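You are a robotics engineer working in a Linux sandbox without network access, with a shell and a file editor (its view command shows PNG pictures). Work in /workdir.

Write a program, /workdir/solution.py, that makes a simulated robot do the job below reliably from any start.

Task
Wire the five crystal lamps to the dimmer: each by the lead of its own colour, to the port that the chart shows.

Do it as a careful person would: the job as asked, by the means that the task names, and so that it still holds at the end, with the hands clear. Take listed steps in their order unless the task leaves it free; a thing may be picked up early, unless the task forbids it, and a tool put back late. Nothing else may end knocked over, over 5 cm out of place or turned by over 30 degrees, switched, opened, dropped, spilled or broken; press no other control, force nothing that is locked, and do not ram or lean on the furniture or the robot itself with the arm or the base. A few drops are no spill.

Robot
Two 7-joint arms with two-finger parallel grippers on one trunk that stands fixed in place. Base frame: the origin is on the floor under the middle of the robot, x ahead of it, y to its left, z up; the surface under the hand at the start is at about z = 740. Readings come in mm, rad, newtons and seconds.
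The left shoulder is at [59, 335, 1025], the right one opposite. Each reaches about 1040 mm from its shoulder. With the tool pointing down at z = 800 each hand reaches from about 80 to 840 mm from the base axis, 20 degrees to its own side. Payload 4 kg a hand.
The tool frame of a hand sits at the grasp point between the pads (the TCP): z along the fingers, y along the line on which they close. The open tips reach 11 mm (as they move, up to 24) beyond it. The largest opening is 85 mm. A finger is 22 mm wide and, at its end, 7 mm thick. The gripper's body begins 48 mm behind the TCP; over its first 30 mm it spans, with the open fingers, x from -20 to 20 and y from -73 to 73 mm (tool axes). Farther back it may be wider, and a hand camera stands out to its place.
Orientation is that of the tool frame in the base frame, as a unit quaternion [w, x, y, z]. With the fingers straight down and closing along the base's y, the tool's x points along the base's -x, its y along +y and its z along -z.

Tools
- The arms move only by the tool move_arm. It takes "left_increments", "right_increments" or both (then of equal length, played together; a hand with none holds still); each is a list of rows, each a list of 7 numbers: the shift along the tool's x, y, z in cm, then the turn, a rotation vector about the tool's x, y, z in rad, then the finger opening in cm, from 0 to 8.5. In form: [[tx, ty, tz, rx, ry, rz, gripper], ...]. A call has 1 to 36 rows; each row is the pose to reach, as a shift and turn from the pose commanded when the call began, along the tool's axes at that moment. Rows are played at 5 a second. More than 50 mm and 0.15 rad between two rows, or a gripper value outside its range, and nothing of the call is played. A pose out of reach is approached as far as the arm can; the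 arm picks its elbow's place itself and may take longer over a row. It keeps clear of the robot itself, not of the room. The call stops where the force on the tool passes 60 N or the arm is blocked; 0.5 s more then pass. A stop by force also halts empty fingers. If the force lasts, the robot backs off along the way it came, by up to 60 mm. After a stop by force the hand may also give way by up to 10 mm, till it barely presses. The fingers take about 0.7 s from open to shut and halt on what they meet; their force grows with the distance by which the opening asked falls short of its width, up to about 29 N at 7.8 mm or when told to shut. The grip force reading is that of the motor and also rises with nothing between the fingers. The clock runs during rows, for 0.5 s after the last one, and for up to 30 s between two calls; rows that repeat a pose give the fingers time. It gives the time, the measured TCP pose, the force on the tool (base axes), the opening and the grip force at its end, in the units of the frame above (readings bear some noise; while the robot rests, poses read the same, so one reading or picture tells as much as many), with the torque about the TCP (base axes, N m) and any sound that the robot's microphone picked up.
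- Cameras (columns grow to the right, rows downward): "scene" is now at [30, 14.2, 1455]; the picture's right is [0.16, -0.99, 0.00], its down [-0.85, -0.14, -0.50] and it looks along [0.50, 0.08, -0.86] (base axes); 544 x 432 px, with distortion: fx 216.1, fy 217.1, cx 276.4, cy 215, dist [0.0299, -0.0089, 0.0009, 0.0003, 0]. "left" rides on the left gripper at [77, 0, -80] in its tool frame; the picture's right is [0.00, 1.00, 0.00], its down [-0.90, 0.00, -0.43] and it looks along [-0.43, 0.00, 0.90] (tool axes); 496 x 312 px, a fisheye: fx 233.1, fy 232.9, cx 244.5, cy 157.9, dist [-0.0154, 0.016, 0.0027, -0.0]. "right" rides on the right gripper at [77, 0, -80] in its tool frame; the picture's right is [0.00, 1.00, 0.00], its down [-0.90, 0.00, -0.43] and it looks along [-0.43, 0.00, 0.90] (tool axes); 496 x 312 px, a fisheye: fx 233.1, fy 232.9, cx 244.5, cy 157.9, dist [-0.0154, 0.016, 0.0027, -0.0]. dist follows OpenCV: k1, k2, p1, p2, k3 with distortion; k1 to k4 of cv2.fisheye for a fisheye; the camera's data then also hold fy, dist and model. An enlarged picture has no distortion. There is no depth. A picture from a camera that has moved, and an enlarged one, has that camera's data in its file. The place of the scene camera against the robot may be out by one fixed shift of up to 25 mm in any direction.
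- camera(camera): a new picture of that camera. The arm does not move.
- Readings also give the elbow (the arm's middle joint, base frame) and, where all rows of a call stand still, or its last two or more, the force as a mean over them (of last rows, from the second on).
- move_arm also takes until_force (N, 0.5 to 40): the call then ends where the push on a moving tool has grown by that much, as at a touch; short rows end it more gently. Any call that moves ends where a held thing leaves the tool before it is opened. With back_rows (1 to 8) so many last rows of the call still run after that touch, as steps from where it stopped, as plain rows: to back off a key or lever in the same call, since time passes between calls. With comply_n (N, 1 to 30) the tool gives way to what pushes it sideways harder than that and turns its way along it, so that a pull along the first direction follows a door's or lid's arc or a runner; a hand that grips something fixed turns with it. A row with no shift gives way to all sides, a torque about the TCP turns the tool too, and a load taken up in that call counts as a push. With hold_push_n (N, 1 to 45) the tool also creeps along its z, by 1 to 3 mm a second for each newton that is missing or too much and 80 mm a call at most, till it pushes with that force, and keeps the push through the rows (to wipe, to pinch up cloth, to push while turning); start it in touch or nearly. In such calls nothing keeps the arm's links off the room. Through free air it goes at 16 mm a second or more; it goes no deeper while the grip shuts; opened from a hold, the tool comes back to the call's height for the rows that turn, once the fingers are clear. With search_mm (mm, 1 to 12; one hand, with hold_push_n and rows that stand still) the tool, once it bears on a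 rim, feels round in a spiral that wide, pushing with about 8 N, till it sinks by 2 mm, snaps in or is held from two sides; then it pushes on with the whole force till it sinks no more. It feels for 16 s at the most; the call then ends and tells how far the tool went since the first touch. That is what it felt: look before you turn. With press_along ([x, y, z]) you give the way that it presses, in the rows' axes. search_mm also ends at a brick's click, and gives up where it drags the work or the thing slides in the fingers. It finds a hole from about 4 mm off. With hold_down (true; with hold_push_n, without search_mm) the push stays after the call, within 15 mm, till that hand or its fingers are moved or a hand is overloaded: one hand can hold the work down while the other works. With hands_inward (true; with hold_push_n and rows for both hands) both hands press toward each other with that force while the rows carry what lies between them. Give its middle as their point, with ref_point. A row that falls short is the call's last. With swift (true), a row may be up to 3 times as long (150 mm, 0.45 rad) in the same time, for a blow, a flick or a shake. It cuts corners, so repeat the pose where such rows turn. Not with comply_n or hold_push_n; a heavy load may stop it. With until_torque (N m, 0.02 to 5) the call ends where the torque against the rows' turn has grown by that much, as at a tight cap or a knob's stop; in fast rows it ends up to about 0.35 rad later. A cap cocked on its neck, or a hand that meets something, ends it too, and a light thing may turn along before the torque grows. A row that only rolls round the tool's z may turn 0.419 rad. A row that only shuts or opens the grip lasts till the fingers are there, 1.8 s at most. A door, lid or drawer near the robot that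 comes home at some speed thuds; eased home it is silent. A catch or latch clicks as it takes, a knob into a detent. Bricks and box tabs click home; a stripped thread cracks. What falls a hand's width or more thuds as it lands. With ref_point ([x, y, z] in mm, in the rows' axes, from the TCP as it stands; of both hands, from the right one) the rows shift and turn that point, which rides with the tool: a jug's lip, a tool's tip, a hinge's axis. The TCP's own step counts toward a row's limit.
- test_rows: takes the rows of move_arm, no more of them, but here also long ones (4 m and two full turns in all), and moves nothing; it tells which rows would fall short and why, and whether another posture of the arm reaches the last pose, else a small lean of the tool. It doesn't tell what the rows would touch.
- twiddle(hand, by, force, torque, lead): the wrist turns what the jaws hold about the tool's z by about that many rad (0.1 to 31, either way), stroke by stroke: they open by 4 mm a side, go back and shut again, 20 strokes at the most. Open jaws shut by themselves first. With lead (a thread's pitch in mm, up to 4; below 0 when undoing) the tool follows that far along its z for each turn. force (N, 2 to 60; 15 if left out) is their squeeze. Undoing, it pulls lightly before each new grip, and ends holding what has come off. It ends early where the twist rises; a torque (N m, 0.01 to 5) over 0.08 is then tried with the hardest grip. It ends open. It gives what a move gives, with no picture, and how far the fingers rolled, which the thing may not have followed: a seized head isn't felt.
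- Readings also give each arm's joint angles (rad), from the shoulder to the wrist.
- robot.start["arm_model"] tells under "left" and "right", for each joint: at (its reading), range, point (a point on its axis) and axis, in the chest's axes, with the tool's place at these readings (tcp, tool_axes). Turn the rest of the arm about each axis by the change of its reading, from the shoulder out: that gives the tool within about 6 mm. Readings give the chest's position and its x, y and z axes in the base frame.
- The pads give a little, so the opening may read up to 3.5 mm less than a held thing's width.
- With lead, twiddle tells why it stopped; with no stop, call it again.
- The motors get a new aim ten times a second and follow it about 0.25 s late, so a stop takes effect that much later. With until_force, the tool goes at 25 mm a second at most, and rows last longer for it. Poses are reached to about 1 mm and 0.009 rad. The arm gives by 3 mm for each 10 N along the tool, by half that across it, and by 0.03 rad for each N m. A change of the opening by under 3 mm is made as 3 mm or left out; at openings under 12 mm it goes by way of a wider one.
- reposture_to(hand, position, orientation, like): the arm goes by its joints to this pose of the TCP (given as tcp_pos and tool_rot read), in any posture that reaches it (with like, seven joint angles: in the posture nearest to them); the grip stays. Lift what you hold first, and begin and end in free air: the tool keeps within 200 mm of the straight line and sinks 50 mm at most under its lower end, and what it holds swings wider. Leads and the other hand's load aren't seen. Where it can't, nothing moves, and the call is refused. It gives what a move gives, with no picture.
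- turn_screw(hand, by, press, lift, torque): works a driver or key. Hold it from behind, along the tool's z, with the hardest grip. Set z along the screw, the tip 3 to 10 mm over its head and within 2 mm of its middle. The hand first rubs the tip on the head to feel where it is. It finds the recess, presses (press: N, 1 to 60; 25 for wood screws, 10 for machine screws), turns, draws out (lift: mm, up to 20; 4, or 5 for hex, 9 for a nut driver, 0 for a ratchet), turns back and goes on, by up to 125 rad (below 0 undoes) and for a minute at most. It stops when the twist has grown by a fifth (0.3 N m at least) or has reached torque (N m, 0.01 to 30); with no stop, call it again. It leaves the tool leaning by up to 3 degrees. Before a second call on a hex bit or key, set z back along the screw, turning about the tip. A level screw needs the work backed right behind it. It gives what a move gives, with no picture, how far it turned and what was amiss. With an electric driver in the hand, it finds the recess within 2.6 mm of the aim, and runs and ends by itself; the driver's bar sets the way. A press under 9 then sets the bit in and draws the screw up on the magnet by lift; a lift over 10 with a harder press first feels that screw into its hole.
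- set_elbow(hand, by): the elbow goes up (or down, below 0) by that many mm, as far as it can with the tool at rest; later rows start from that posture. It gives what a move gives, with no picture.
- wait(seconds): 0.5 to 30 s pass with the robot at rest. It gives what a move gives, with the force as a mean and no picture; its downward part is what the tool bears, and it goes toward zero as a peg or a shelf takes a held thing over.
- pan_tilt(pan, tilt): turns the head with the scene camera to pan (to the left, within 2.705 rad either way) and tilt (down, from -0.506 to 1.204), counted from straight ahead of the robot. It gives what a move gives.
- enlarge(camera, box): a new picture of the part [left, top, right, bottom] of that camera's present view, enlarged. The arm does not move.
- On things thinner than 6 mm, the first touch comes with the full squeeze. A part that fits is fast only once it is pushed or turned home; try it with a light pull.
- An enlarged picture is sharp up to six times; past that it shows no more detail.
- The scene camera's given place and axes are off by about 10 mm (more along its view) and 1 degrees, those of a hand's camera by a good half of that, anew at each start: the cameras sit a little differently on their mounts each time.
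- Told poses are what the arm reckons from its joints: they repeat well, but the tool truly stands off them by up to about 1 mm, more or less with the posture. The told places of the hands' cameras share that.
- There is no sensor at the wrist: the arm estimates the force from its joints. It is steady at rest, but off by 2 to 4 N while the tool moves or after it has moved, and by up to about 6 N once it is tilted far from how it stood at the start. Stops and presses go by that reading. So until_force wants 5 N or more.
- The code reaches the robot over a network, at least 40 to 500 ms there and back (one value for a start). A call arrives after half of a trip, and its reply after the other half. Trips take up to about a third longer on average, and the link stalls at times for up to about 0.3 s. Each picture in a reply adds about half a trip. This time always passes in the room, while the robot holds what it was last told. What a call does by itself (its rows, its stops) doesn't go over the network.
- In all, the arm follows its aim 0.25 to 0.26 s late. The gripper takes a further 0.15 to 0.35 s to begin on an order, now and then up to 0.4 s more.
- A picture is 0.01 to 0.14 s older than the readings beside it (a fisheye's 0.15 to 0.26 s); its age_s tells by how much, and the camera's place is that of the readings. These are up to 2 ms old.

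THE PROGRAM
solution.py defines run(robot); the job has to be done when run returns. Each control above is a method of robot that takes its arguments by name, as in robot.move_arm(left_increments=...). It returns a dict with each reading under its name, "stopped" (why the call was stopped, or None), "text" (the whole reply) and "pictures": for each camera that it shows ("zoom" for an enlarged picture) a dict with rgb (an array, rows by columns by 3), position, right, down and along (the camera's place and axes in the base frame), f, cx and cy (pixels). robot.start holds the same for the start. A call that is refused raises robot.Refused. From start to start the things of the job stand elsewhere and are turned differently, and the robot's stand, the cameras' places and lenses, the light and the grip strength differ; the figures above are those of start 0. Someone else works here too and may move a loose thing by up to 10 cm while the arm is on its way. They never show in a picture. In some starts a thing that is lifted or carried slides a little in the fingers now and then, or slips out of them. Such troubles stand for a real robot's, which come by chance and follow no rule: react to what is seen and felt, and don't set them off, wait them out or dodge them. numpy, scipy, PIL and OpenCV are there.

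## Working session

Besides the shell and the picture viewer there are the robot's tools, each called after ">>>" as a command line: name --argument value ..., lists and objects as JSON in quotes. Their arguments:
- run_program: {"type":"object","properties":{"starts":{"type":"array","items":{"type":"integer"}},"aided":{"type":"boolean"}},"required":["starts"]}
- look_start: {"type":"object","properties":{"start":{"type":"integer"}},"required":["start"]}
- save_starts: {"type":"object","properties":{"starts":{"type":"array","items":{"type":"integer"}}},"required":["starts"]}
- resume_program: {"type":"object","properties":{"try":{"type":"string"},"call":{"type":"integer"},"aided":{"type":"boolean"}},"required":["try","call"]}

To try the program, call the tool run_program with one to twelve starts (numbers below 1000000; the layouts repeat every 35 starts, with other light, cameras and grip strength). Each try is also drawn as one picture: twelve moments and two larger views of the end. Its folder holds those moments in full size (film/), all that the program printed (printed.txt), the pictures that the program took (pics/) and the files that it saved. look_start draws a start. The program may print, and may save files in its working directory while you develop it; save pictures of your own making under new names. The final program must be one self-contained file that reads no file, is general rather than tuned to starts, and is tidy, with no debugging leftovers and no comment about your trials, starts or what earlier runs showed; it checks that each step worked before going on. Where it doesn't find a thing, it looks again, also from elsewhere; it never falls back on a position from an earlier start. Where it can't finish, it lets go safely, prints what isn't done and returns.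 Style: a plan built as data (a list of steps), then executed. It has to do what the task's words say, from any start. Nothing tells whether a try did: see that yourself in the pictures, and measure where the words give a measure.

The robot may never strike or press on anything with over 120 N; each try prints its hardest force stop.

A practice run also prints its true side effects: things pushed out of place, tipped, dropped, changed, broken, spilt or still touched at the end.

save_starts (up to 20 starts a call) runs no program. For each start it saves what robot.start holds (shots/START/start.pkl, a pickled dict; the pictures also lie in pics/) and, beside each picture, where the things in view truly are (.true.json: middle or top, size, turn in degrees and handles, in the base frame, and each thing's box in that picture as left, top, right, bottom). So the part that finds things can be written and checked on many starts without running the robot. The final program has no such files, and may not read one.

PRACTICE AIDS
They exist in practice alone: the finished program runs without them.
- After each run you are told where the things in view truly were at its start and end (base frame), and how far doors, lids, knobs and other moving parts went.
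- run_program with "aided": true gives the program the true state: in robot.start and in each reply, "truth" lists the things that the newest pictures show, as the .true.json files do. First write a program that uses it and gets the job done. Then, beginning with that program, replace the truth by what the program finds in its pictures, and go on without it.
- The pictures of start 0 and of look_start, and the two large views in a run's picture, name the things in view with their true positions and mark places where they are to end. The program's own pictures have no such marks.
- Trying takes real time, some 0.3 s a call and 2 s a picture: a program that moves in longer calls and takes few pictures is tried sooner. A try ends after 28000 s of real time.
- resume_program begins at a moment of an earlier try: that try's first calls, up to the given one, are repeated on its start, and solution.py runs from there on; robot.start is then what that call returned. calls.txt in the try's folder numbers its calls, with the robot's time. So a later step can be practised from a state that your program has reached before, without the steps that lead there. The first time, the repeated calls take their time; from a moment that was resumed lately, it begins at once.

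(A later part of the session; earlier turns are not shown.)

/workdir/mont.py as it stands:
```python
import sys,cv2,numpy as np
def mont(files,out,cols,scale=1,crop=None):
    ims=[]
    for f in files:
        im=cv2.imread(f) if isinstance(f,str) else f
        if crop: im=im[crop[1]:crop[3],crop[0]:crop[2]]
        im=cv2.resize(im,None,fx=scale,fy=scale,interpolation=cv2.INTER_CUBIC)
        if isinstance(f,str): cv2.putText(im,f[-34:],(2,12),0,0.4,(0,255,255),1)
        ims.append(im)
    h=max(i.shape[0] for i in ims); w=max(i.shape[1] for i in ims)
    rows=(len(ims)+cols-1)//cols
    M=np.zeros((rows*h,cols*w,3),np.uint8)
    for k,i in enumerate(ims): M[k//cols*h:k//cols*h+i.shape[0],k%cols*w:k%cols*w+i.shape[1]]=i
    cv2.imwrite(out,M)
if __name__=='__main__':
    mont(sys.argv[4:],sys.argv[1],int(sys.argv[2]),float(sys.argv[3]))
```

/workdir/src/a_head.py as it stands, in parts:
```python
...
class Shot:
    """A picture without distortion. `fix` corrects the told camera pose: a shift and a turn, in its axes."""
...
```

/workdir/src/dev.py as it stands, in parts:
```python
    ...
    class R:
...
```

>>> run_program --starts '[1,2,3,5,6,7,8,9,11,14,16,17]' --aided true

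```text
start 1: the program ran to its end; ended at 8 s after 8 calls; force stops 0; side effects: none; picture: runs/007_start1/film.png
truly, at the start (base frame, mm): orange lead middle [454.0, 234.0, 743.0]; orange plug middle [596.0, 264.0, 747.0], turned -102.0 degrees; orange plug middle [573.0, 151.0, 747.0], turned -102.0 degrees; white lead middle [515.0, -126.0, 743.0]; white plug middle [659.0, -142.0, 747.0], turned -120.0 degrees; white plug middle [602.0, -242.0, 747.0], turned -120.0 degrees; purple lead middle [457.0, -86.0, 743.0]; purple plug middle [542.0, 34.0, 747.0], turned -62.0 degrees; purple plug middle [602.0, -72.0, 747.0], turned -61.0 degrees; blue lead middle [535.0, 441.0, 743.0]; blue plug middle [680.0, 444.0, 747.0], turned -112.0 degrees; blue plug middle [636.0, 336.0, 747.0], turned -112.0 degrees; green lead middle [485.0, 36.0, 743.0]; green plug middle [626.0, 92.0, 747.0], turned -89.0 degrees; green plug middle [609.0, -27.0, 747.0], turned -89.0 degrees; selenite lamp middle [755.0, 190.0, 840.0], turned -94.0 degrees
truly, at the end (base frame, mm): orange lead middle [454.0, 234.0, 743.0]; orange plug middle [596.0, 264.0, 747.0], turned -102.0 degrees; orange plug middle [573.0, 151.0, 747.0], turned -102.0 degrees; white lead middle [515.0, -126.0, 743.0]; white plug middle [659.0, -142.0, 747.0], turned -120.0 degrees; white plug middle [602.0, -242.0, 747.0], turned -120.0 degrees; purple lead middle [457.0, -86.0, 743.0]; purple plug middle [542.0, 34.0, 747.0], turned -62.0 degrees; purple plug middle [602.0, -72.0, 747.0], turned -61.0 degrees; blue lead middle [535.0, 441.0, 743.0]; blue plug middle [680.0, 444.0, 747.0], turned -112.0 degrees; blue plug middle [636.0, 336.0, 747.0], turned -112.0 degrees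; green lead middle [485.0, 36.0, 743.0]; green plug middle [626.0, 92.0, 747.0], turned -89.0 degrees; green plug middle [609.0, -27.0, 747.0], turned -89.0 degrees; thumb nut middle [482.0, -585.0, 756.0], turned -90.0 degrees
time_s: 6.4
left_tcp_pos: [380.0, 480.2, 1050.2]
left_tool_rot: [0.001, -0.198, 0.98, 0.0]
left_force: [-0.3, 0.2, -0.2]
left_ft_torque: [0.04, -0.1, -0.12]
left_gripper_width: 85.1
left_grasp_force: 0.0
left_joint angles: [-1.353, 0.286, -1.161, 1.693, 0.271, 1.339, 2.887]
left_elbow: [74.7, 442.2, 1430.0]
right_tcp_pos: [380.6, -479.1, 1049.7]
right_tool_rot: [0.002, 0.199, 0.98, -0.001]
right_force: [1.4, 2.1, -0.4]
right_ft_torque: [-0.34, 0.48, 0.0]
right_gripper_width: 85.1
right_grasp_force: 0.1
right_joint angles: [-1.023, 0.168, -0.686, 1.705, 0.112, 1.304, 3.056]
right_elbow: [89.1, -390.1, 1440.0]
chest position: [0.0, -0.0, 1024.9]
chest axes: [[1.0, 0.0, 0.0], [0.0, 1.0, 0.0], [0.0, 0.0, 1.0]]
head pan, tilt: [-0.002, 0.949]

start 2: the program ran to its end; ended at 9 s after 8 calls; force stops 0; side effects: none; picture: runs/007_start2/film.png
truly, at the start (base frame, mm): orange lead middle [448.0, 101.0, 745.0]; orange plug middle [560.0, 195.0, 747.0], turned -75.0 degrees; orange plug middle [593.0, 83.0, 747.0], turned -75.0 degrees; white lead middle [365.0, -216.0, 742.0]; white plug middle [452.0, -100.0, 747.0], turned -60.0 degrees; white plug middle [509.0, -200.0, 747.0], turned -60.0 degrees; purple lead middle [379.0, 17.0, 744.0]; purple plug middle [506.0, 90.0, 747.0], turned -81.0 degrees; purple plug middle [517.0, -24.0, 747.0], turned -83.0 degrees; blue lead middle [477.0, 424.0, 743.0]; blue plug middle [588.0, 518.0, 747.0], turned -73.0 degrees; blue plug middle [621.0, 407.0, 747.0], turned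 -73.0 degrees; green lead middle [440.0, 125.0, 743.0]; green plug middle [583.0, 152.0, 747.0], turned -103.0 degrees; green plug middle [557.0, 39.0, 747.0], turned -103.0 degrees; agate lamp middle [724.0, -210.0, 822.0], turned -90.0 degrees
truly, at the end (base frame, mm): orange lead middle [448.0, 101.0, 745.0]; orange plug middle [560.0, 195.0, 747.0], turned -75.0 degrees; orange plug middle [593.0, 83.0, 747.0], turned -75.0 degrees; white lead middle [365.0, -216.0, 742.0]; white plug middle [452.0, -100.0, 747.0], turned -60.0 degrees; white plug middle [509.0, -200.0, 747.0], turned -60.0 degrees; purple lead middle [379.0, 17.0, 744.0]; purple plug middle [506.0, 90.0, 747.0], turned -81.0 degrees; purple plug middle [517.0, -24.0, 747.0], turned -83.0 degrees; blue lead middle [477.0, 424.0, 743.0]; blue plug middle [588.0, 518.0, 747.0], turned -73.0 degrees; blue plug middle [621.0, 407.0, 747.0], turned -73.0 degrees; green lead middle [440.0, 125.0, 743.0]; green plug middle [583.0, 152.0, 747.0], turned -103.0 degrees; green plug middle [557.0, 39.0, 747.0], turned -103.0 degrees; thumb nut middle [432.0, -535.0, 756.0], turned -90.0 degrees
time_s: 6.2
left_tcp_pos: [379.8, 479.4, 1050.3]
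left_tool_rot: [-0.001, -0.199, 0.98, 0.001]
left_force: [0.2, 1.7, -1.1]
left_ft_torque: [-0.11, 0.07, -0.01]
left_gripper_width: 85.2
left_grasp_force: 0.1
left_joint angles: [-1.398, 0.335, -1.269, 1.693, 0.328, 1.36, 2.815]
left_elbow: [72.9, 462.1, 1423.9]
right_tcp_pos: [380.1, -479.8, 1050.5]
right_tool_rot: [0.0, 0.199, 0.98, 0.0]
right_force: [-1.2, 0.2, 0.5]
right_ft_torque: [-0.13, 0.01, 0.12]
right_gripper_width: 85.2
right_grasp_force: 0.0
right_joint angles: [-1.025, 0.171, -0.686, 1.7, 0.112, 1.311, 3.06]
right_elbow: [89.1, -391.0, 1440.0]
chest position: [-0.0, -0.3, 1024.6]
chest axes: [[1.0, 0.0, 0.0], [0.0, 1.0, 0.0], [0.0, 0.0, 1.0]]
head pan, tilt: [0.002, 0.951]

start 3: the program ran to its end; ended at 9 s after 8 calls; force stops 0; side effects: none; picture: runs/007_start3/film.png
truly, at the start (base frame, mm): orange lead middle [347.0, 81.0, 743.0]; orange plug middle [477.0, 153.0, 747.0], turned -81.0 degrees; orange plug middle [482.0, 41.0, 747.0], turned -86.0 degrees; white lead middle [306.0, -366.0, 743.0]; white plug middle [451.0, -352.0, 747.0], turned -108.0 degrees; white plug middle [414.0, -463.0, 747.0], turned -108.0 degrees; purple lead middle [390.0, -74.0, 743.0]; purple plug middle [534.0, -87.0, 747.0], turned -118.0 degrees; purple plug middle [479.0, -189.0, 747.0], turned -118.0 degrees; blue lead middle [265.0, 173.0, 741.0]; blue plug middle [409.0, 181.0, 747.0], turned -110.0 degrees; blue plug middle [369.0, 72.0, 747.0], turned -111.0 degrees; green lead middle [307.0, -23.0, 744.0]; green plug middle [434.0, -14.0, 747.0], turned -112.0 degrees; green plug middle [430.0, -119.0, 747.0], turned -116.0 degrees; agate lamp middle [605.0, -360.0, 822.0], turned -92.0 degrees
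truly, at the end (base frame, mm): orange lead middle [347.0, 81.0, 743.0]; orange plug middle [477.0, 153.0, 747.0], turned -81.0 degrees; orange plug middle [482.0, 41.0, 747.0], turned -86.0 degrees; white lead middle [306.0, -366.0, 743.0]; white plug middle [451.0, -352.0, 747.0], turned -108.0 degrees; white plug middle [414.0, -463.0, 747.0], turned -108.0 degrees; purple lead middle [390.0, -74.0, 743.0]; purple plug middle [534.0, -87.0, 747.0], turned -118.0 degrees; purple plug middle [479.0, -189.0, 747.0], turned -118.0 degrees; blue lead middle [265.0, 173.0, 741.0]; blue plug middle [409.0, 181.0, 747.0], turned -110.0 degrees; blue plug middle [369.0, 72.0, 747.0], turned -111.0 degrees; green lead middle [307.0, -23.0, 744.0]; green plug middle [434.0, -14.0, 747.0], turned -112.0 degrees; green plug middle [430.0, -119.0, 747.0], turned -116.0 degrees; end ball middle [364.0, 500.0, 758.0], turned -90.0 degrees
time_s: 6.5
left_tcp_pos: [379.8, 479.8, 1050.4]
left_tool_rot: [0.001, -0.199, 0.98, -0.002]
left_force: [4.1, -0.7, 2.7]
left_ft_torque: [0.15, 0.61, 0.09]
left_gripper_width: 85.2
left_grasp_force: 0.0
left_joint angles: [-1.026, 0.169, -0.682, 1.702, 0.106, 1.309, 3.063]
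left_elbow: [88.9, 390.9, 1440.2]
right_tcp_pos: [379.6, -480.1, 1049.9]
right_tool_rot: [-0.002, 0.197, 0.98, -0.001]
right_force: [1.3, -1.6, -1.4]
right_ft_torque: [0.39, 0.22, -0.18]
right_gripper_width: 85.2
right_grasp_force: 0.0
right_joint angles: [-1.449, 0.459, -1.463, 1.689, 0.461, 1.421, 2.665]
right_elbow: [71.0, -510.0, 1405.0]
chest position: [0.1, -0.1, 1024.8]
chest axes: [[1.0, 0.0, 0.0], [0.0, 1.0, 0.0], [0.0, 0.0, 1.0]]
head pan, tilt: [0.0, 0.951]

start 5: the program ran to its end; ended at 6 s after 8 calls; force stops 0; side effects: none; picture: runs/007_start5/film.png
truly, at the start (base frame, mm): orange lead middle [424.0, 101.0, 743.0]; orange plug middle [492.0, 228.0, 747.0], turned -51.0 degrees; orange plug middle [566.0, 139.0, 747.0], turned -51.0 degrees; white lead middle [384.0, -353.0, 742.0]; white plug middle [485.0, -248.0, 747.0], turned -67.0 degrees; white plug middle [529.0, -355.0, 747.0], turned -67.0 degrees; purple lead middle [501.0, -102.0, 743.0]; purple plug middle [646.0, -97.0, 747.0], turned -111.0 degrees; purple plug middle [604.0, -205.0, 747.0], turned -111.0 degrees; blue lead middle [460.0, 463.0, 743.0]; blue plug middle [605.0, 454.0, 747.0], turned -117.0 degrees; blue plug middle [552.0, 350.0, 747.0], turned -117.0 degrees; green lead middle [430.0, 69.0, 743.0]; green plug middle [601.0, 67.0, 747.0], turned -108.0 degrees; green plug middle [498.0, -34.0, 747.0], turned -105.0 degrees; selenite lamp middle [713.0, 223.0, 840.0], turned -81.0 degrees
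truly, at the end (base frame, mm): orange lead middle [424.0, 101.0, 743.0]; orange plug middle [492.0, 228.0, 747.0], turned -51.0 degrees; orange plug middle [566.0, 139.0, 747.0], turned -51.0 degrees; white lead middle [384.0, -353.0, 742.0]; white plug middle [485.0, -248.0, 747.0], turned -67.0 degrees; white plug middle [529.0, -355.0, 747.0], turned -67.0 degrees; purple lead middle [501.0, -102.0, 743.0]; purple plug middle [646.0, -97.0, 747.0], turned -111.0 degrees; purple plug middle [604.0, -205.0, 747.0], turned -111.0 degrees; blue lead middle [460.0, 463.0, 743.0]; blue plug middle [605.0, 454.0, 747.0], turned -117.0 degrees; blue plug middle [552.0, 350.0, 747.0], turned -117.0 degrees; green lead middle [430.0, 69.0, 743.0]; green plug middle [601.0, 67.0, 747.0], turned -108.0 degrees; green plug middle [498.0, -34.0, 747.0], turned -105.0 degrees; thumb nut middle [431.0, -585.0, 756.0], turned -90.0 degrees
time_s: 5.3
left_tcp_pos: [379.9, 480.3, 1050.2]
left_tool_rot: [0.0, -0.2, 0.98, -0.001]
left_force: [1.4, -1.0, 1.1]
left_ft_torque: [0.06, 0.24, -0.15]
left_gripper_width: 85.2
left_grasp_force: 0.0
left_joint angles: [-1.021, 0.169, -0.679, 1.702, 0.108, 1.309, 3.06]
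left_elbow: [88.8, 391.1, 1440.1]
right_tcp_pos: [379.9, -480.2, 1050.0]
right_tool_rot: [0.001, 0.197, 0.98, -0.001]
right_force: [-1.8, 1.6, 0.4]
right_ft_torque: [-0.2, -0.52, -0.02]
right_gripper_width: 85.2
right_grasp_force: 0.1
right_joint angles: [-1.206, 0.215, -0.927, 1.696, 0.178, 1.318, 2.99]
right_elbow: [82.9, -412.0, 1437.1]
chest position: [-0.2, -0.0, 1024.9]
chest axes: [[1.0, 0.0, 0.0], [0.0, 1.0, 0.0], [0.0, 0.0, 1.0]]
head pan, tilt: [0.002, 0.951]

start 6: the program ran to its end; ended at 9 s after 8 calls; force stops 0; side effects: none; picture: runs/007_start6/film.png
truly, at the start (base frame, mm): orange lead middle [391.0, 216.0, 744.0]; orange plug middle [529.0, 182.0, 747.0], turned -131.0 degrees; orange plug middle [459.0, 82.0, 747.0], turned -128.0 degrees; white lead middle [318.0, -305.0, 742.0]; white plug middle [426.0, -207.0, 747.0], turned -72.0 degrees; white plug middle [462.0, -317.0, 747.0], turned -72.0 degrees; purple lead middle [423.0, -176.0, 743.0]; purple plug middle [564.0, -141.0, 747.0], turned -99.0 degrees; purple plug middle [545.0, -255.0, 747.0], turned -99.0 degrees; blue lead middle [418.0, 278.0, 743.0]; blue plug middle [544.0, 350.0, 747.0], turned -84.0 degrees; blue plug middle [558.0, 234.0, 747.0], turned -84.0 degrees; green lead middle [420.0, 50.0, 743.0]; green plug middle [557.0, 98.0, 747.0], turned -94.0 degrees; green plug middle [549.0, -17.0, 747.0], turned -94.0 degrees; amethyst lamp middle [673.0, -193.0, 827.0], turned -86.0 degrees
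truly, at the end (base frame, mm): orange lead middle [391.0, 216.0, 744.0]; orange plug middle [529.0, 182.0, 747.0], turned -131.0 degrees; orange plug middle [459.0, 82.0, 747.0], turned -128.0 degrees; white lead middle [318.0, -305.0, 742.0]; white plug middle [426.0, -207.0, 747.0], turned -72.0 degrees; white plug middle [462.0, -317.0, 747.0], turned -72.0 degrees; purple lead middle [423.0, -176.0, 743.0]; purple plug middle [564.0, -141.0, 747.0], turned -99.0 degrees; purple plug middle [545.0, -255.0, 747.0], turned -99.0 degrees; blue lead middle [418.0, 278.0, 743.0]; blue plug middle [544.0, 350.0, 747.0], turned -84.0 degrees; blue plug middle [558.0, 234.0, 747.0], turned -84.0 degrees; green lead middle [420.0, 50.0, 743.0]; green plug middle [557.0, 98.0, 747.0], turned -94.0 degrees; green plug middle [549.0, -17.0, 747.0], turned -94.0 degrees; end ball middle [414.0, 550.0, 758.0], turned -90.0 degrees
time_s: 6.4
left_tcp_pos: [380.6, 479.6, 1050.2]
left_tool_rot: [0.001, -0.199, 0.98, -0.002]
left_force: [1.9, -0.9, -0.1]
left_ft_torque: [0.25, 0.31, 0.01]
left_gripper_width: 85.1
left_grasp_force: 0.1
left_joint angles: [-1.021, 0.169, -0.677, 1.702, 0.106, 1.307, 3.065]
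left_elbow: [89.0, 391.1, 1440.0]
right_tcp_pos: [379.9, -479.9, 1050.0]
right_tool_rot: [0.001, 0.197, 0.98, 0.0]
right_force: [-0.8, -1.1, 0.8]
right_ft_torque: [0.13, -0.18, -0.06]
right_gripper_width: 85.1
right_grasp_force: 0.1
right_joint angles: [-1.454, 0.454, -1.464, 1.693, 0.459, 1.414, 2.67]
right_elbow: [69.9, -509.0, 1405.9]
chest position: [0.1, 0.0, 1024.8]
chest axes: [[1.0, 0.0, 0.0], [0.0, 1.0, 0.0], [0.0, 0.0, 1.0]]
head pan, tilt: [0.0, 0.949]

start 7: the program ran to its end; ended at 10 s after 8 calls; force stops 0; side effects: none; picture: runs/007_start7/film.png
truly, at the start (base frame, mm): orange lead middle [436.0, -7.0, 742.0]; orange plug middle [562.0, 74.0, 747.0], turned -81.0 degrees; orange plug middle [571.0, -38.0, 747.0], turned -79.0 degrees; white lead middle [464.0, -258.0, 743.0]; white plug middle [595.0, -195.0, 747.0], turned -87.0 degrees; white plug middle [599.0, -311.0, 747.0], turned -88.0 degrees; purple lead middle [482.0, -208.0, 743.0]; purple plug middle [603.0, -127.0, 747.0], turned -80.0 degrees; purple plug middle [624.0, -242.0, 747.0], turned -80.0 degrees; blue lead middle [558.0, 267.0, 743.0]; blue plug middle [633.0, 391.0, 747.0], turned -55.0 degrees; blue plug middle [700.0, 297.0, 747.0], turned -55.0 degrees; green lead middle [479.0, -7.0, 744.0]; green plug middle [619.0, 27.0, 747.0], turned -99.0 degrees; green plug middle [602.0, -85.0, 747.0], turned -100.0 degrees; agate lamp middle [791.0, -316.0, 822.0], turned -101.0 degrees
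truly, at the end (base frame, mm): orange lead middle [436.0, -7.0, 742.0]; orange plug middle [562.0, 74.0, 747.0], turned -81.0 degrees; orange plug middle [571.0, -38.0, 747.0], turned -79.0 degrees; white lead middle [464.0, -258.0, 743.0]; white plug middle [595.0, -195.0, 747.0], turned -87.0 degrees; white plug middle [599.0, -311.0, 747.0], turned -88.0 degrees; purple lead middle [482.0, -208.0, 743.0]; purple plug middle [603.0, -127.0, 747.0], turned -80.0 degrees; purple plug middle [624.0, -242.0, 747.0], turned -80.0 degrees; blue lead middle [558.0, 267.0, 743.0]; blue plug middle [633.0, 391.0, 747.0], turned -55.0 degrees; blue plug middle [700.0, 297.0, 747.0], turned -55.0 degrees; green lead middle [479.0, -7.0, 744.0]; green plug middle [619.0, 27.0, 747.0], turned -99.0 degrees; green plug middle [602.0, -85.0, 747.0], turned -100.0 degrees; end ball middle [514.0, 550.0, 758.0], turned -90.0 degrees
time_s: 6.6
left_tcp_pos: [380.3, 480.0, 1049.8]
left_tool_rot: [0.001, -0.199, 0.98, -0.001]
left_force: [-0.6, 1.7, -1.1]
left_ft_torque: [-0.24, -0.16, 0.03]
left_gripper_width: 85.1
left_grasp_force: 0.1
left_joint angles: [-1.023, 0.169, -0.681, 1.703, 0.108, 1.306, 3.061]
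left_elbow: [89.1, 390.0, 1440.1]
right_tcp_pos: [379.4, -480.3, 1049.8]
right_tool_rot: [0.001, 0.199, 0.98, -0.001]
right_force: [-0.4, 0.7, -1.0]
right_ft_torque: [0.02, 0.01, -0.09]
right_gripper_width: 85.1
right_grasp_force: 0.0
right_joint angles: [-1.452, 0.424, -1.428, 1.696, 0.429, 1.395, 2.7]
right_elbow: [69.1, -497.1, 1411.0]
chest position: [0.1, 0.0, 1024.9]
chest axes: [[1.0, 0.0, 0.0], [0.0, 1.0, 0.0], [0.0, 0.0, 1.0]]
head pan, tilt: [0.0, 0.949]

start 8: the program ran to its end; ended at 6 s after 8 calls; force stops 0; side effects: none; picture: runs/007_start8/film.png
truly, at the start (base frame, mm): orange lead middle [336.0, 153.0, 742.0]; orange plug middle [476.0, 181.0, 747.0], turned -102.0 degrees; orange plug middle [456.0, 71.0, 747.0], turned -106.0 degrees; white lead middle [336.0, -333.0, 743.0]; white plug middle [425.0, -219.0, 747.0], turned -61.0 degrees; white plug middle [481.0, -321.0, 747.0], turned -61.0 degrees; purple lead middle [432.0, -129.0, 743.0]; purple plug middle [550.0, -43.0, 747.0], turned -77.0 degrees; purple plug middle [575.0, -156.0, 747.0], turned -77.0 degrees; blue lead middle [373.0, 322.0, 743.0]; blue plug middle [512.0, 364.0, 747.0], turned -97.0 degrees; blue plug middle [498.0, 249.0, 747.0], turned -97.0 degrees; green lead middle [421.0, 124.0, 743.0]; green plug middle [563.0, 163.0, 747.0], turned -95.0 degrees; green plug middle [542.0, 50.0, 747.0], turned -96.0 degrees; selenite lamp middle [691.0, 188.0, 840.0], turned -68.0 degrees
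truly, at the end (base frame, mm): orange lead middle [336.0, 153.0, 742.0]; orange plug middle [476.0, 181.0, 747.0], turned -102.0 degrees; orange plug middle [456.0, 71.0, 747.0], turned -106.0 degrees; white lead middle [336.0, -333.0, 743.0]; white plug middle [425.0, -219.0, 747.0], turned -61.0 degrees; white plug middle [481.0, -321.0, 747.0], turned -61.0 degrees; purple lead middle [432.0, -129.0, 743.0]; purple plug middle [550.0, -43.0, 747.0], turned -77.0 degrees; purple plug middle [575.0, -156.0, 747.0], turned -77.0 degrees; blue lead middle [373.0, 322.0, 743.0]; blue plug middle [512.0, 364.0, 747.0], turned -97.0 degrees; blue plug middle [498.0, 249.0, 747.0], turned -97.0 degrees; green lead middle [421.0, 124.0, 743.0]; green plug middle [563.0, 163.0, 747.0], turned -95.0 degrees; green plug middle [542.0, 50.0, 747.0], turned -96.0 degrees; end ball middle [414.0, 550.0, 758.0], turned -90.0 degrees
time_s: 5.7
left_tcp_pos: [379.6, 479.6, 1050.2]
left_tool_rot: [0.001, -0.197, 0.98, -0.002]
left_force: [0.2, 0.9, 1.8]
left_ft_torque: [-0.03, 0.05, -0.06]
left_gripper_width: 85.2
left_grasp_force: 0.0
left_joint angles: [-1.025, 0.168, -0.679, 1.703, 0.103, 1.307, 3.072]
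left_elbow: [89.0, 390.1, 1440.0]
right_tcp_pos: [379.2, -480.4, 1049.5]
right_tool_rot: [0.0, 0.199, 0.98, -0.002]
right_force: [3.0, 0.1, 0.8]
right_ft_torque: [0.13, 0.46, 0.19]
right_gripper_width: 85.2
right_grasp_force: 0.0
right_joint angles: [-1.412, 0.346, -1.292, 1.695, 0.342, 1.361, 2.803]
right_elbow: [72.1, -467.0, 1423.1]
chest position: [0.1, 0.1, 1024.8]
chest axes: [[1.0, 0.0, 0.0], [0.0, 1.0, 0.0], [0.0, 0.0, 1.0]]
head pan, tilt: [0.002, 0.951]

start 9: the program ran to its end; ended at 10 s after 8 calls; force stops 0; side effects: none; picture: runs/007_start9/film.png
truly, at the start (base frame, mm): orange lead middle [484.0, 201.0, 743.0]; orange plug middle [602.0, 285.0, 747.0], turned -78.0 degrees; orange plug middle [627.0, 172.0, 747.0], turned -78.0 degrees; white lead middle [521.0, -374.0, 743.0]; white plug middle [598.0, -250.0, 747.0], turned -55.0 degrees; white plug middle [664.0, -346.0, 747.0], turned -55.0 degrees; purple lead middle [520.0, -132.0, 743.0]; purple plug middle [647.0, -61.0, 747.0], turned -84.0 degrees; purple plug middle [659.0, -176.0, 747.0], turned -84.0 degrees; blue lead middle [532.0, 407.0, 743.0]; blue plug middle [661.0, 473.0, 747.0], turned -86.0 degrees; blue plug middle [668.0, 357.0, 747.0], turned -86.0 degrees; green lead middle [526.0, 20.0, 743.0]; green plug middle [654.0, 89.0, 747.0], turned -85.0 degrees; green plug middle [664.0, -26.0, 747.0], turned -85.0 degrees; selenite lamp middle [782.0, 286.0, 840.0], turned -86.0 degrees
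truly, at the end (base frame, mm): orange lead middle [484.0, 201.0, 743.0]; orange plug middle [602.0, 285.0, 747.0], turned -78.0 degrees; orange plug middle [627.0, 172.0, 747.0], turned -78.0 degrees; white lead middle [521.0, -374.0, 743.0]; white plug middle [598.0, -250.0, 747.0], turned -55.0 degrees; white plug middle [664.0, -346.0, 747.0], turned -55.0 degrees; purple lead middle [520.0, -132.0, 743.0]; purple plug middle [647.0, -61.0, 747.0], turned -84.0 degrees; purple plug middle [659.0, -176.0, 747.0], turned -84.0 degrees; blue lead middle [532.0, 407.0, 743.0]; blue plug middle [661.0, 473.0, 747.0], turned -86.0 degrees; blue plug middle [668.0, 357.0, 747.0], turned -86.0 degrees; green lead middle [526.0, 20.0, 743.0]; green plug middle [654.0, 89.0, 747.0], turned -85.0 degrees; green plug middle [664.0, -26.0, 747.0], turned -85.0 degrees; thumb nut middle [481.0, -535.0, 756.0], turned -90.0 degrees
time_s: 6.7
left_tcp_pos: [379.8, 479.9, 1050.1]
left_tool_rot: [0.001, -0.198, 0.98, -0.002]
left_force: [-0.3, 0.1, -0.7]
left_ft_torque: [0.02, -0.04, -0.02]
left_gripper_width: 85.3
left_grasp_force: 0.1
left_joint angles: [-1.021, 0.168, -0.674, 1.702, 0.103, 1.307, 3.072]
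left_elbow: [89.1, 390.0, 1439.9]
right_tcp_pos: [379.9, -479.9, 1050.0]
right_tool_rot: [0.001, 0.197, 0.98, 0.003]
right_force: [-0.5, 1.8, -0.8]
right_ft_torque: [-0.05, -0.17, -0.22]
right_gripper_width: 85.3
right_grasp_force: 0.0
right_joint angles: [-1.026, 0.169, -0.682, 1.702, 0.105, 1.309, 3.07]
right_elbow: [89.2, -391.0, 1440.0]
chest position: [0.1, -0.0, 1024.8]
chest axes: [[1.0, 0.0, 0.0], [0.0, 1.0, 0.0], [0.0, 0.0, 1.0]]
head pan, tilt: [-0.002, 0.949]

start 11: the program ran to its end; ended at 9 s after 8 calls; force stops 0; side effects: none; picture: runs/007_start11/film.png
truly, at the start (base frame, mm): orange lead middle [353.0, 95.0, 743.0]; orange plug middle [496.0, 68.0, 747.0], turned -124.0 degrees; orange plug middle [430.0, -28.0, 747.0], turned -124.0 degrees; white lead middle [334.0, -408.0, 742.0]; white plug middle [478.0, -390.0, 747.0], turned -106.0 degrees; white plug middle [446.0, -501.0, 747.0], turned -106.0 degrees; purple lead middle [350.0, -246.0, 744.0]; purple plug middle [465.0, -161.0, 747.0], turned -79.0 degrees; purple plug middle [496.0, -274.0, 747.0], turned -78.0 degrees; blue lead middle [393.0, 253.0, 743.0]; blue plug middle [537.0, 269.0, 747.0], turned -107.0 degrees; blue plug middle [503.0, 158.0, 747.0], turned -107.0 degrees; green lead middle [365.0, -138.0, 743.0]; green plug middle [502.0, -91.0, 747.0], turned -94.0 degrees; green plug middle [494.0, -206.0, 747.0], turned -94.0 degrees; selenite lamp middle [683.0, 78.0, 840.0], turned -74.0 degrees
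truly, at the end (base frame, mm): orange lead middle [353.0, 95.0, 743.0]; orange plug middle [496.0, 68.0, 747.0], turned -124.0 degrees; orange plug middle [430.0, -28.0, 747.0], turned -124.0 degrees; white lead middle [334.0, -408.0, 742.0]; white plug middle [478.0, -390.0, 747.0], turned -106.0 degrees; white plug middle [446.0, -501.0, 747.0], turned -106.0 degrees; purple lead middle [350.0, -246.0, 744.0]; purple plug middle [465.0, -161.0, 747.0], turned -79.0 degrees; purple plug middle [496.0, -274.0, 747.0], turned -78.0 degrees; blue lead middle [393.0, 253.0, 743.0]; blue plug middle [537.0, 269.0, 747.0], turned -107.0 degrees; blue plug middle [503.0, 158.0, 747.0], turned -107.0 degrees; green lead middle [365.0, -138.0, 743.0]; green plug middle [502.0, -91.0, 747.0], turned -94.0 degrees; green plug middle [494.0, -206.0, 747.0], turned -94.0 degrees; end ball middle [414.0, 450.0, 758.0], turned -90.0 degrees
time_s: 6.2
left_tcp_pos: [379.8, 479.8, 1049.4]
left_tool_rot: [0.0, -0.2, 0.98, -0.001]
left_force: [0.6, -3.0, -0.2]
left_ft_torque: [0.45, 0.02, -0.29]
left_gripper_width: 85.3
left_grasp_force: 0.0
left_joint angles: [-1.019, 0.169, -0.675, 1.703, 0.108, 1.307, 3.061]
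left_elbow: [88.9, 389.8, 1440.0]
right_tcp_pos: [379.7, -479.9, 1050.0]
right_tool_rot: [0.001, 0.198, 0.98, 0.001]
right_force: [0.6, -0.2, 0.0]
right_ft_torque: [-0.02, 0.02, 0.08]
right_gripper_width: 85.3
right_grasp_force: 0.0
right_joint angles: [-1.459, 0.51, -1.534, 1.693, 0.513, 1.445, 2.602]
right_elbow: [71.1, -530.0, 1394.8]
chest position: [0.0, -0.1, 1024.7]
chest axes: [[1.0, 0.0, 0.0], [0.0, 1.0, 0.0], [0.0, 0.0, 1.0]]
head pan, tilt: [0.002, 0.949]

start 14: the program ran to its end; ended at 6 s after 8 calls; force stops 0; side effects: none; picture: runs/007_start14/film.png
truly, at the start (base frame, mm): orange lead middle [396.0, -13.0, 743.0]; orange plug middle [537.0, 23.0, 747.0], turned -100.0 degrees; orange plug middle [517.0, -92.0, 747.0], turned -100.0 degrees; white lead middle [458.0, -422.0, 743.0]; white plug middle [603.0, -413.0, 747.0], turned -110.0 degrees; white plug middle [563.0, -522.0, 747.0], turned -110.0 degrees; purple lead middle [358.0, -245.0, 741.0]; purple plug middle [470.0, -155.0, 747.0], turned -76.0 degrees; purple plug middle [502.0, -262.0, 747.0], turned -73.0 degrees; blue lead middle [363.0, 238.0, 742.0]; blue plug middle [507.0, 248.0, 747.0], turned -109.0 degrees; blue plug middle [470.0, 140.0, 747.0], turned -109.0 degrees; green lead middle [452.0, -68.0, 743.0]; green plug middle [597.0, -60.0, 747.0], turned -110.0 degrees; green plug middle [557.0, -169.0, 747.0], turned -111.0 degrees; selenite lamp middle [724.0, 90.0, 840.0], turned -102.0 degrees
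truly, at the end (base frame, mm): orange lead middle [396.0, -13.0, 743.0]; orange plug middle [537.0, 23.0, 747.0], turned -100.0 degrees; orange plug middle [517.0, -92.0, 747.0], turned -100.0 degrees; white lead middle [458.0, -422.0, 743.0]; white plug middle [603.0, -413.0, 747.0], turned -110.0 degrees; white plug middle [563.0, -522.0, 747.0], turned -110.0 degrees; purple lead middle [358.0, -245.0, 741.0]; purple plug middle [470.0, -155.0, 747.0], turned -76.0 degrees; purple plug middle [502.0, -262.0, 747.0], turned -73.0 degrees; blue lead middle [363.0, 238.0, 742.0]; blue plug middle [507.0, 248.0, 747.0], turned -109.0 degrees; blue plug middle [470.0, 140.0, 747.0], turned -109.0 degrees; green lead middle [452.0, -68.0, 743.0]; green plug middle [597.0, -60.0, 747.0], turned -110.0 degrees; green plug middle [557.0, -169.0, 747.0], turned -111.0 degrees; end ball middle [464.0, 450.0, 758.0], turned -90.0 degrees
time_s: 5.5
left_tcp_pos: [380.0, 480.2, 1049.8]
left_tool_rot: [0.001, -0.197, 0.98, -0.002]
left_force: [-1.3, 2.2, 1.7]
left_ft_torque: [-0.18, -0.35, 0.01]
left_gripper_width: 85.3
left_grasp_force: 0.1
left_joint angles: [-1.031, 0.169, -0.688, 1.703, 0.106, 1.306, 3.068]
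left_elbow: [88.9, 391.0, 1439.7]
right_tcp_pos: [379.6, -480.2, 1050.1]
right_tool_rot: [0.002, 0.198, 0.98, 0.0]
right_force: [0.9, 0.0, -0.6]
right_ft_torque: [0.05, 0.2, -0.12]
right_gripper_width: 85.3
right_grasp_force: 0.1
right_joint angles: [-1.461, 0.461, -1.477, 1.695, 0.464, 1.415, 2.662]
right_elbow: [69.2, -512.0, 1403.8]
chest position: [-0.0, -0.0, 1024.8]
chest axes: [[1.0, 0.0, 0.0], [0.0, 1.0, 0.0], [0.0, 0.0, 1.0]]
head pan, tilt: [0.0, 0.948]

start 16: the program ran to its end; ended at 6 s after 8 calls; force stops 0; side effects: none; picture: runs/007_start16/film.png
truly, at the start (base frame, mm): orange lead middle [450.0, 83.0, 743.0]; orange plug middle [574.0, 159.0, 747.0], turned -82.0 degrees; orange plug middle [590.0, 45.0, 747.0], turned -82.0 degrees; white lead middle [438.0, -374.0, 743.0]; white plug middle [578.0, -350.0, 747.0], turned -105.0 degrees; white plug middle [556.0, -461.0, 747.0], turned -104.0 degrees; purple lead middle [503.0, -256.0, 744.0]; purple plug middle [623.0, -171.0, 747.0], turned -77.0 degrees; purple plug middle [643.0, -287.0, 747.0], turned -78.0 degrees; blue lead middle [583.0, 269.0, 743.0]; blue plug middle [685.0, 373.0, 747.0], turned -68.0 degrees; blue plug middle [729.0, 265.0, 747.0], turned -68.0 degrees; green lead middle [469.0, -69.0, 743.0]; green plug middle [602.0, -9.0, 747.0], turned -89.0 degrees; green plug middle [603.0, -125.0, 747.0], turned -89.0 degrees; selenite lamp middle [784.0, 124.0, 840.0], turned -88.0 degrees
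truly, at the end (base frame, mm): orange lead middle [450.0, 83.0, 743.0]; orange plug middle [574.0, 159.0, 747.0], turned -82.0 degrees; orange plug middle [590.0, 45.0, 747.0], turned -82.0 degrees; white lead middle [438.0, -374.0, 743.0]; white plug middle [578.0, -350.0, 747.0], turned -105.0 degrees; white plug middle [556.0, -461.0, 747.0], turned -104.0 degrees; purple lead middle [503.0, -256.0, 744.0]; purple plug middle [623.0, -171.0, 747.0], turned -77.0 degrees; purple plug middle [643.0, -287.0, 747.0], turned -78.0 degrees; blue lead middle [583.0, 269.0, 743.0]; blue plug middle [685.0, 373.0, 747.0], turned -68.0 degrees; blue plug middle [729.0, 265.0, 747.0], turned -68.0 degrees; green lead middle [469.0, -69.0, 743.0]; green plug middle [602.0, -9.0, 747.0], turned -89.0 degrees; green plug middle [603.0, -125.0, 747.0], turned -89.0 degrees; end ball middle [514.0, 500.0, 758.0], turned -90.0 degrees
time_s: 5.7
left_tcp_pos: [380.0, 479.9, 1050.4]
left_tool_rot: [0.0, -0.199, 0.98, 0.0]
left_force: [-0.1, -0.2, -0.2]
left_ft_torque: [0.11, -0.05, -0.05]
left_gripper_width: 85.3
left_grasp_force: 0.0
left_joint angles: [-1.018, 0.171, -0.677, 1.7, 0.11, 1.311, 3.061]
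left_elbow: [90.1, 391.1, 1439.9]
right_tcp_pos: [380.2, -479.4, 1050.2]
right_tool_rot: [-0.002, 0.197, 0.98, -0.001]
right_force: [-0.2, -0.3, -0.2]
right_ft_torque: [-0.05, -0.05, 0.1]
right_gripper_width: 85.3
right_grasp_force: 0.1
right_joint angles: [-1.435, 0.627, -1.662, 1.688, 0.623, 1.532, 2.466]
right_elbow: [80.9, -570.8, 1369.0]
chest position: [-0.1, -0.0, 1024.8]
chest axes: [[1.0, 0.0, 0.0], [0.0, 1.0, 0.0], [0.0, 0.0, 1.0]]
head pan, tilt: [-0.002, 0.949]

start 17: the program ran to its end; ended at 7 s after 8 calls; force stops 0; side effects: none; picture: runs/007_start17/film.png
truly, at the start (base frame, mm): orange lead middle [399.0, 181.0, 743.0]; orange plug middle [542.0, 156.0, 747.0], turned -124.0 degrees; orange plug middle [478.0, 58.0, 747.0], turned -120.0 degrees; white lead middle [332.0, -232.0, 743.0]; white plug middle [458.0, -157.0, 747.0], turned -74.0 degrees; white plug middle [469.0, -263.0, 747.0], turned -83.0 degrees; purple lead middle [439.0, 23.0, 744.0]; purple plug middle [578.0, 34.0, 747.0], turned -105.0 degrees; purple plug middle [548.0, -79.0, 747.0], turned -105.0 degrees; blue lead middle [327.0, 195.0, 743.0]; blue plug middle [439.0, 288.0, 747.0], turned -74.0 degrees; blue plug middle [471.0, 179.0, 747.0], turned -76.0 degrees; green lead middle [424.0, -140.0, 743.0]; green plug middle [515.0, -26.0, 747.0], turned -62.0 degrees; green plug middle [569.0, -129.0, 747.0], turned -63.0 degrees; selenite lamp middle [679.0, 216.0, 840.0], turned -108.0 degrees
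truly, at the end (base frame, mm): orange lead middle [399.0, 181.0, 743.0]; orange plug middle [542.0, 156.0, 747.0], turned -124.0 degrees; orange plug middle [478.0, 58.0, 747.0], turned -120.0 degrees; white lead middle [332.0, -232.0, 743.0]; white plug middle [458.0, -157.0, 747.0], turned -74.0 degrees; white plug middle [469.0, -263.0, 747.0], turned -83.0 degrees; purple lead middle [439.0, 23.0, 744.0]; purple plug middle [578.0, 34.0, 747.0], turned -105.0 degrees; purple plug middle [548.0, -79.0, 747.0], turned -105.0 degrees; blue lead middle [327.0, 195.0, 743.0]; blue plug middle [439.0, 288.0, 747.0], turned -74.0 degrees; blue plug middle [471.0, 179.0, 747.0], turned -76.0 degrees; green lead middle [424.0, -140.0, 743.0]; green plug middle [515.0, -26.0, 747.0], turned -62.0 degrees; green plug middle [569.0, -129.0, 747.0], turned -63.0 degrees; thumb nut middle [381.0, -585.0, 756.0], turned -90.0 degrees
time_s: 6.4
left_tcp_pos: [380.5, 480.2, 1050.1]
left_tool_rot: [0.0, -0.198, 0.98, -0.002]
left_force: [1.4, -1.0, 0.3]
left_ft_torque: [0.02, 0.1, 0.0]
left_gripper_width: 85.2
left_grasp_force: 0.0
left_joint angles: [-1.025, 0.173, -0.684, 1.698, 0.11, 1.311, 3.065]
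left_elbow: [90.1, 391.9, 1439.9]
right_tcp_pos: [380.2, -480.0, 1050.0]
right_tool_rot: [0.002, 0.198, 0.98, -0.001]
right_force: [0.4, -0.1, 0.1]
right_ft_torque: [0.15, 0.18, -0.12]
right_gripper_width: 85.2
right_grasp_force: 0.0
right_joint angles: [-1.035, 0.169, -0.698, 1.703, 0.115, 1.306, 3.058]
right_elbow: [87.9, -390.9, 1440.1]
chest position: [-0.0, 0.0, 1024.9]
chest axes: [[1.0, 0.0, 0.0], [0.0, 1.0, 0.0], [0.0, 0.0, 1.0]]
head pan, tilt: [0.0, 0.949]
```

```bash
cd /workdir; cat > ld.py <<'E'
import pickle,glob,cv2,numpy as np,os
def src(*names):
    g={'__name__':'sol'}
    import sys,types
    m=types.ModuleType('sol'); sys.modules['sol']=m
    for f in sorted(glob.glob('/workdir/src/[a-z]_*.py')): exec(compile(open(f).read(),f,'exec'),m.__dict__)
    return m
S=src()
def load(f):
    d=pickle.load(open(f,'rb')); p,R=d['told']
    s=S.Shot(dict(rgb=cv2.imdecode(d['png'],1)[...,::-1].copy(),f=d['f'],cx=d['centre'][0],cy=d['centre'][1],position=p,right=R[:,0],down=R[:,1],along=R[:,2]),d['fix'])
    s.d=d; s.truth=d['truth']; s.file=f; return s
def shots(run,pat='*'): return [load(f) for f in sorted(glob.glob(f'/workdir/runs/{run}/s[0-9]*{pat}*.pkl'))]
def bgr(s): return np.ascontiguousarray((s.rgb if hasattr(s,'rgb') else s)[...,::-1])
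from mont import mont
E
python3 -c "
from ld import *
L=shots('007_start3')+shots('007_start6')+shots('007_start16')
print([(s.rgb.shape,round(s.f)) for s in L[:4]])
mont([bgr(s) for s in L],'v/a.png',4,.85)
"
```

```text
[((435, 544, 3), 867), ((435, 544, 3), 866), ((435, 544, 3), 867), ((435, 544, 3), 587)]
```

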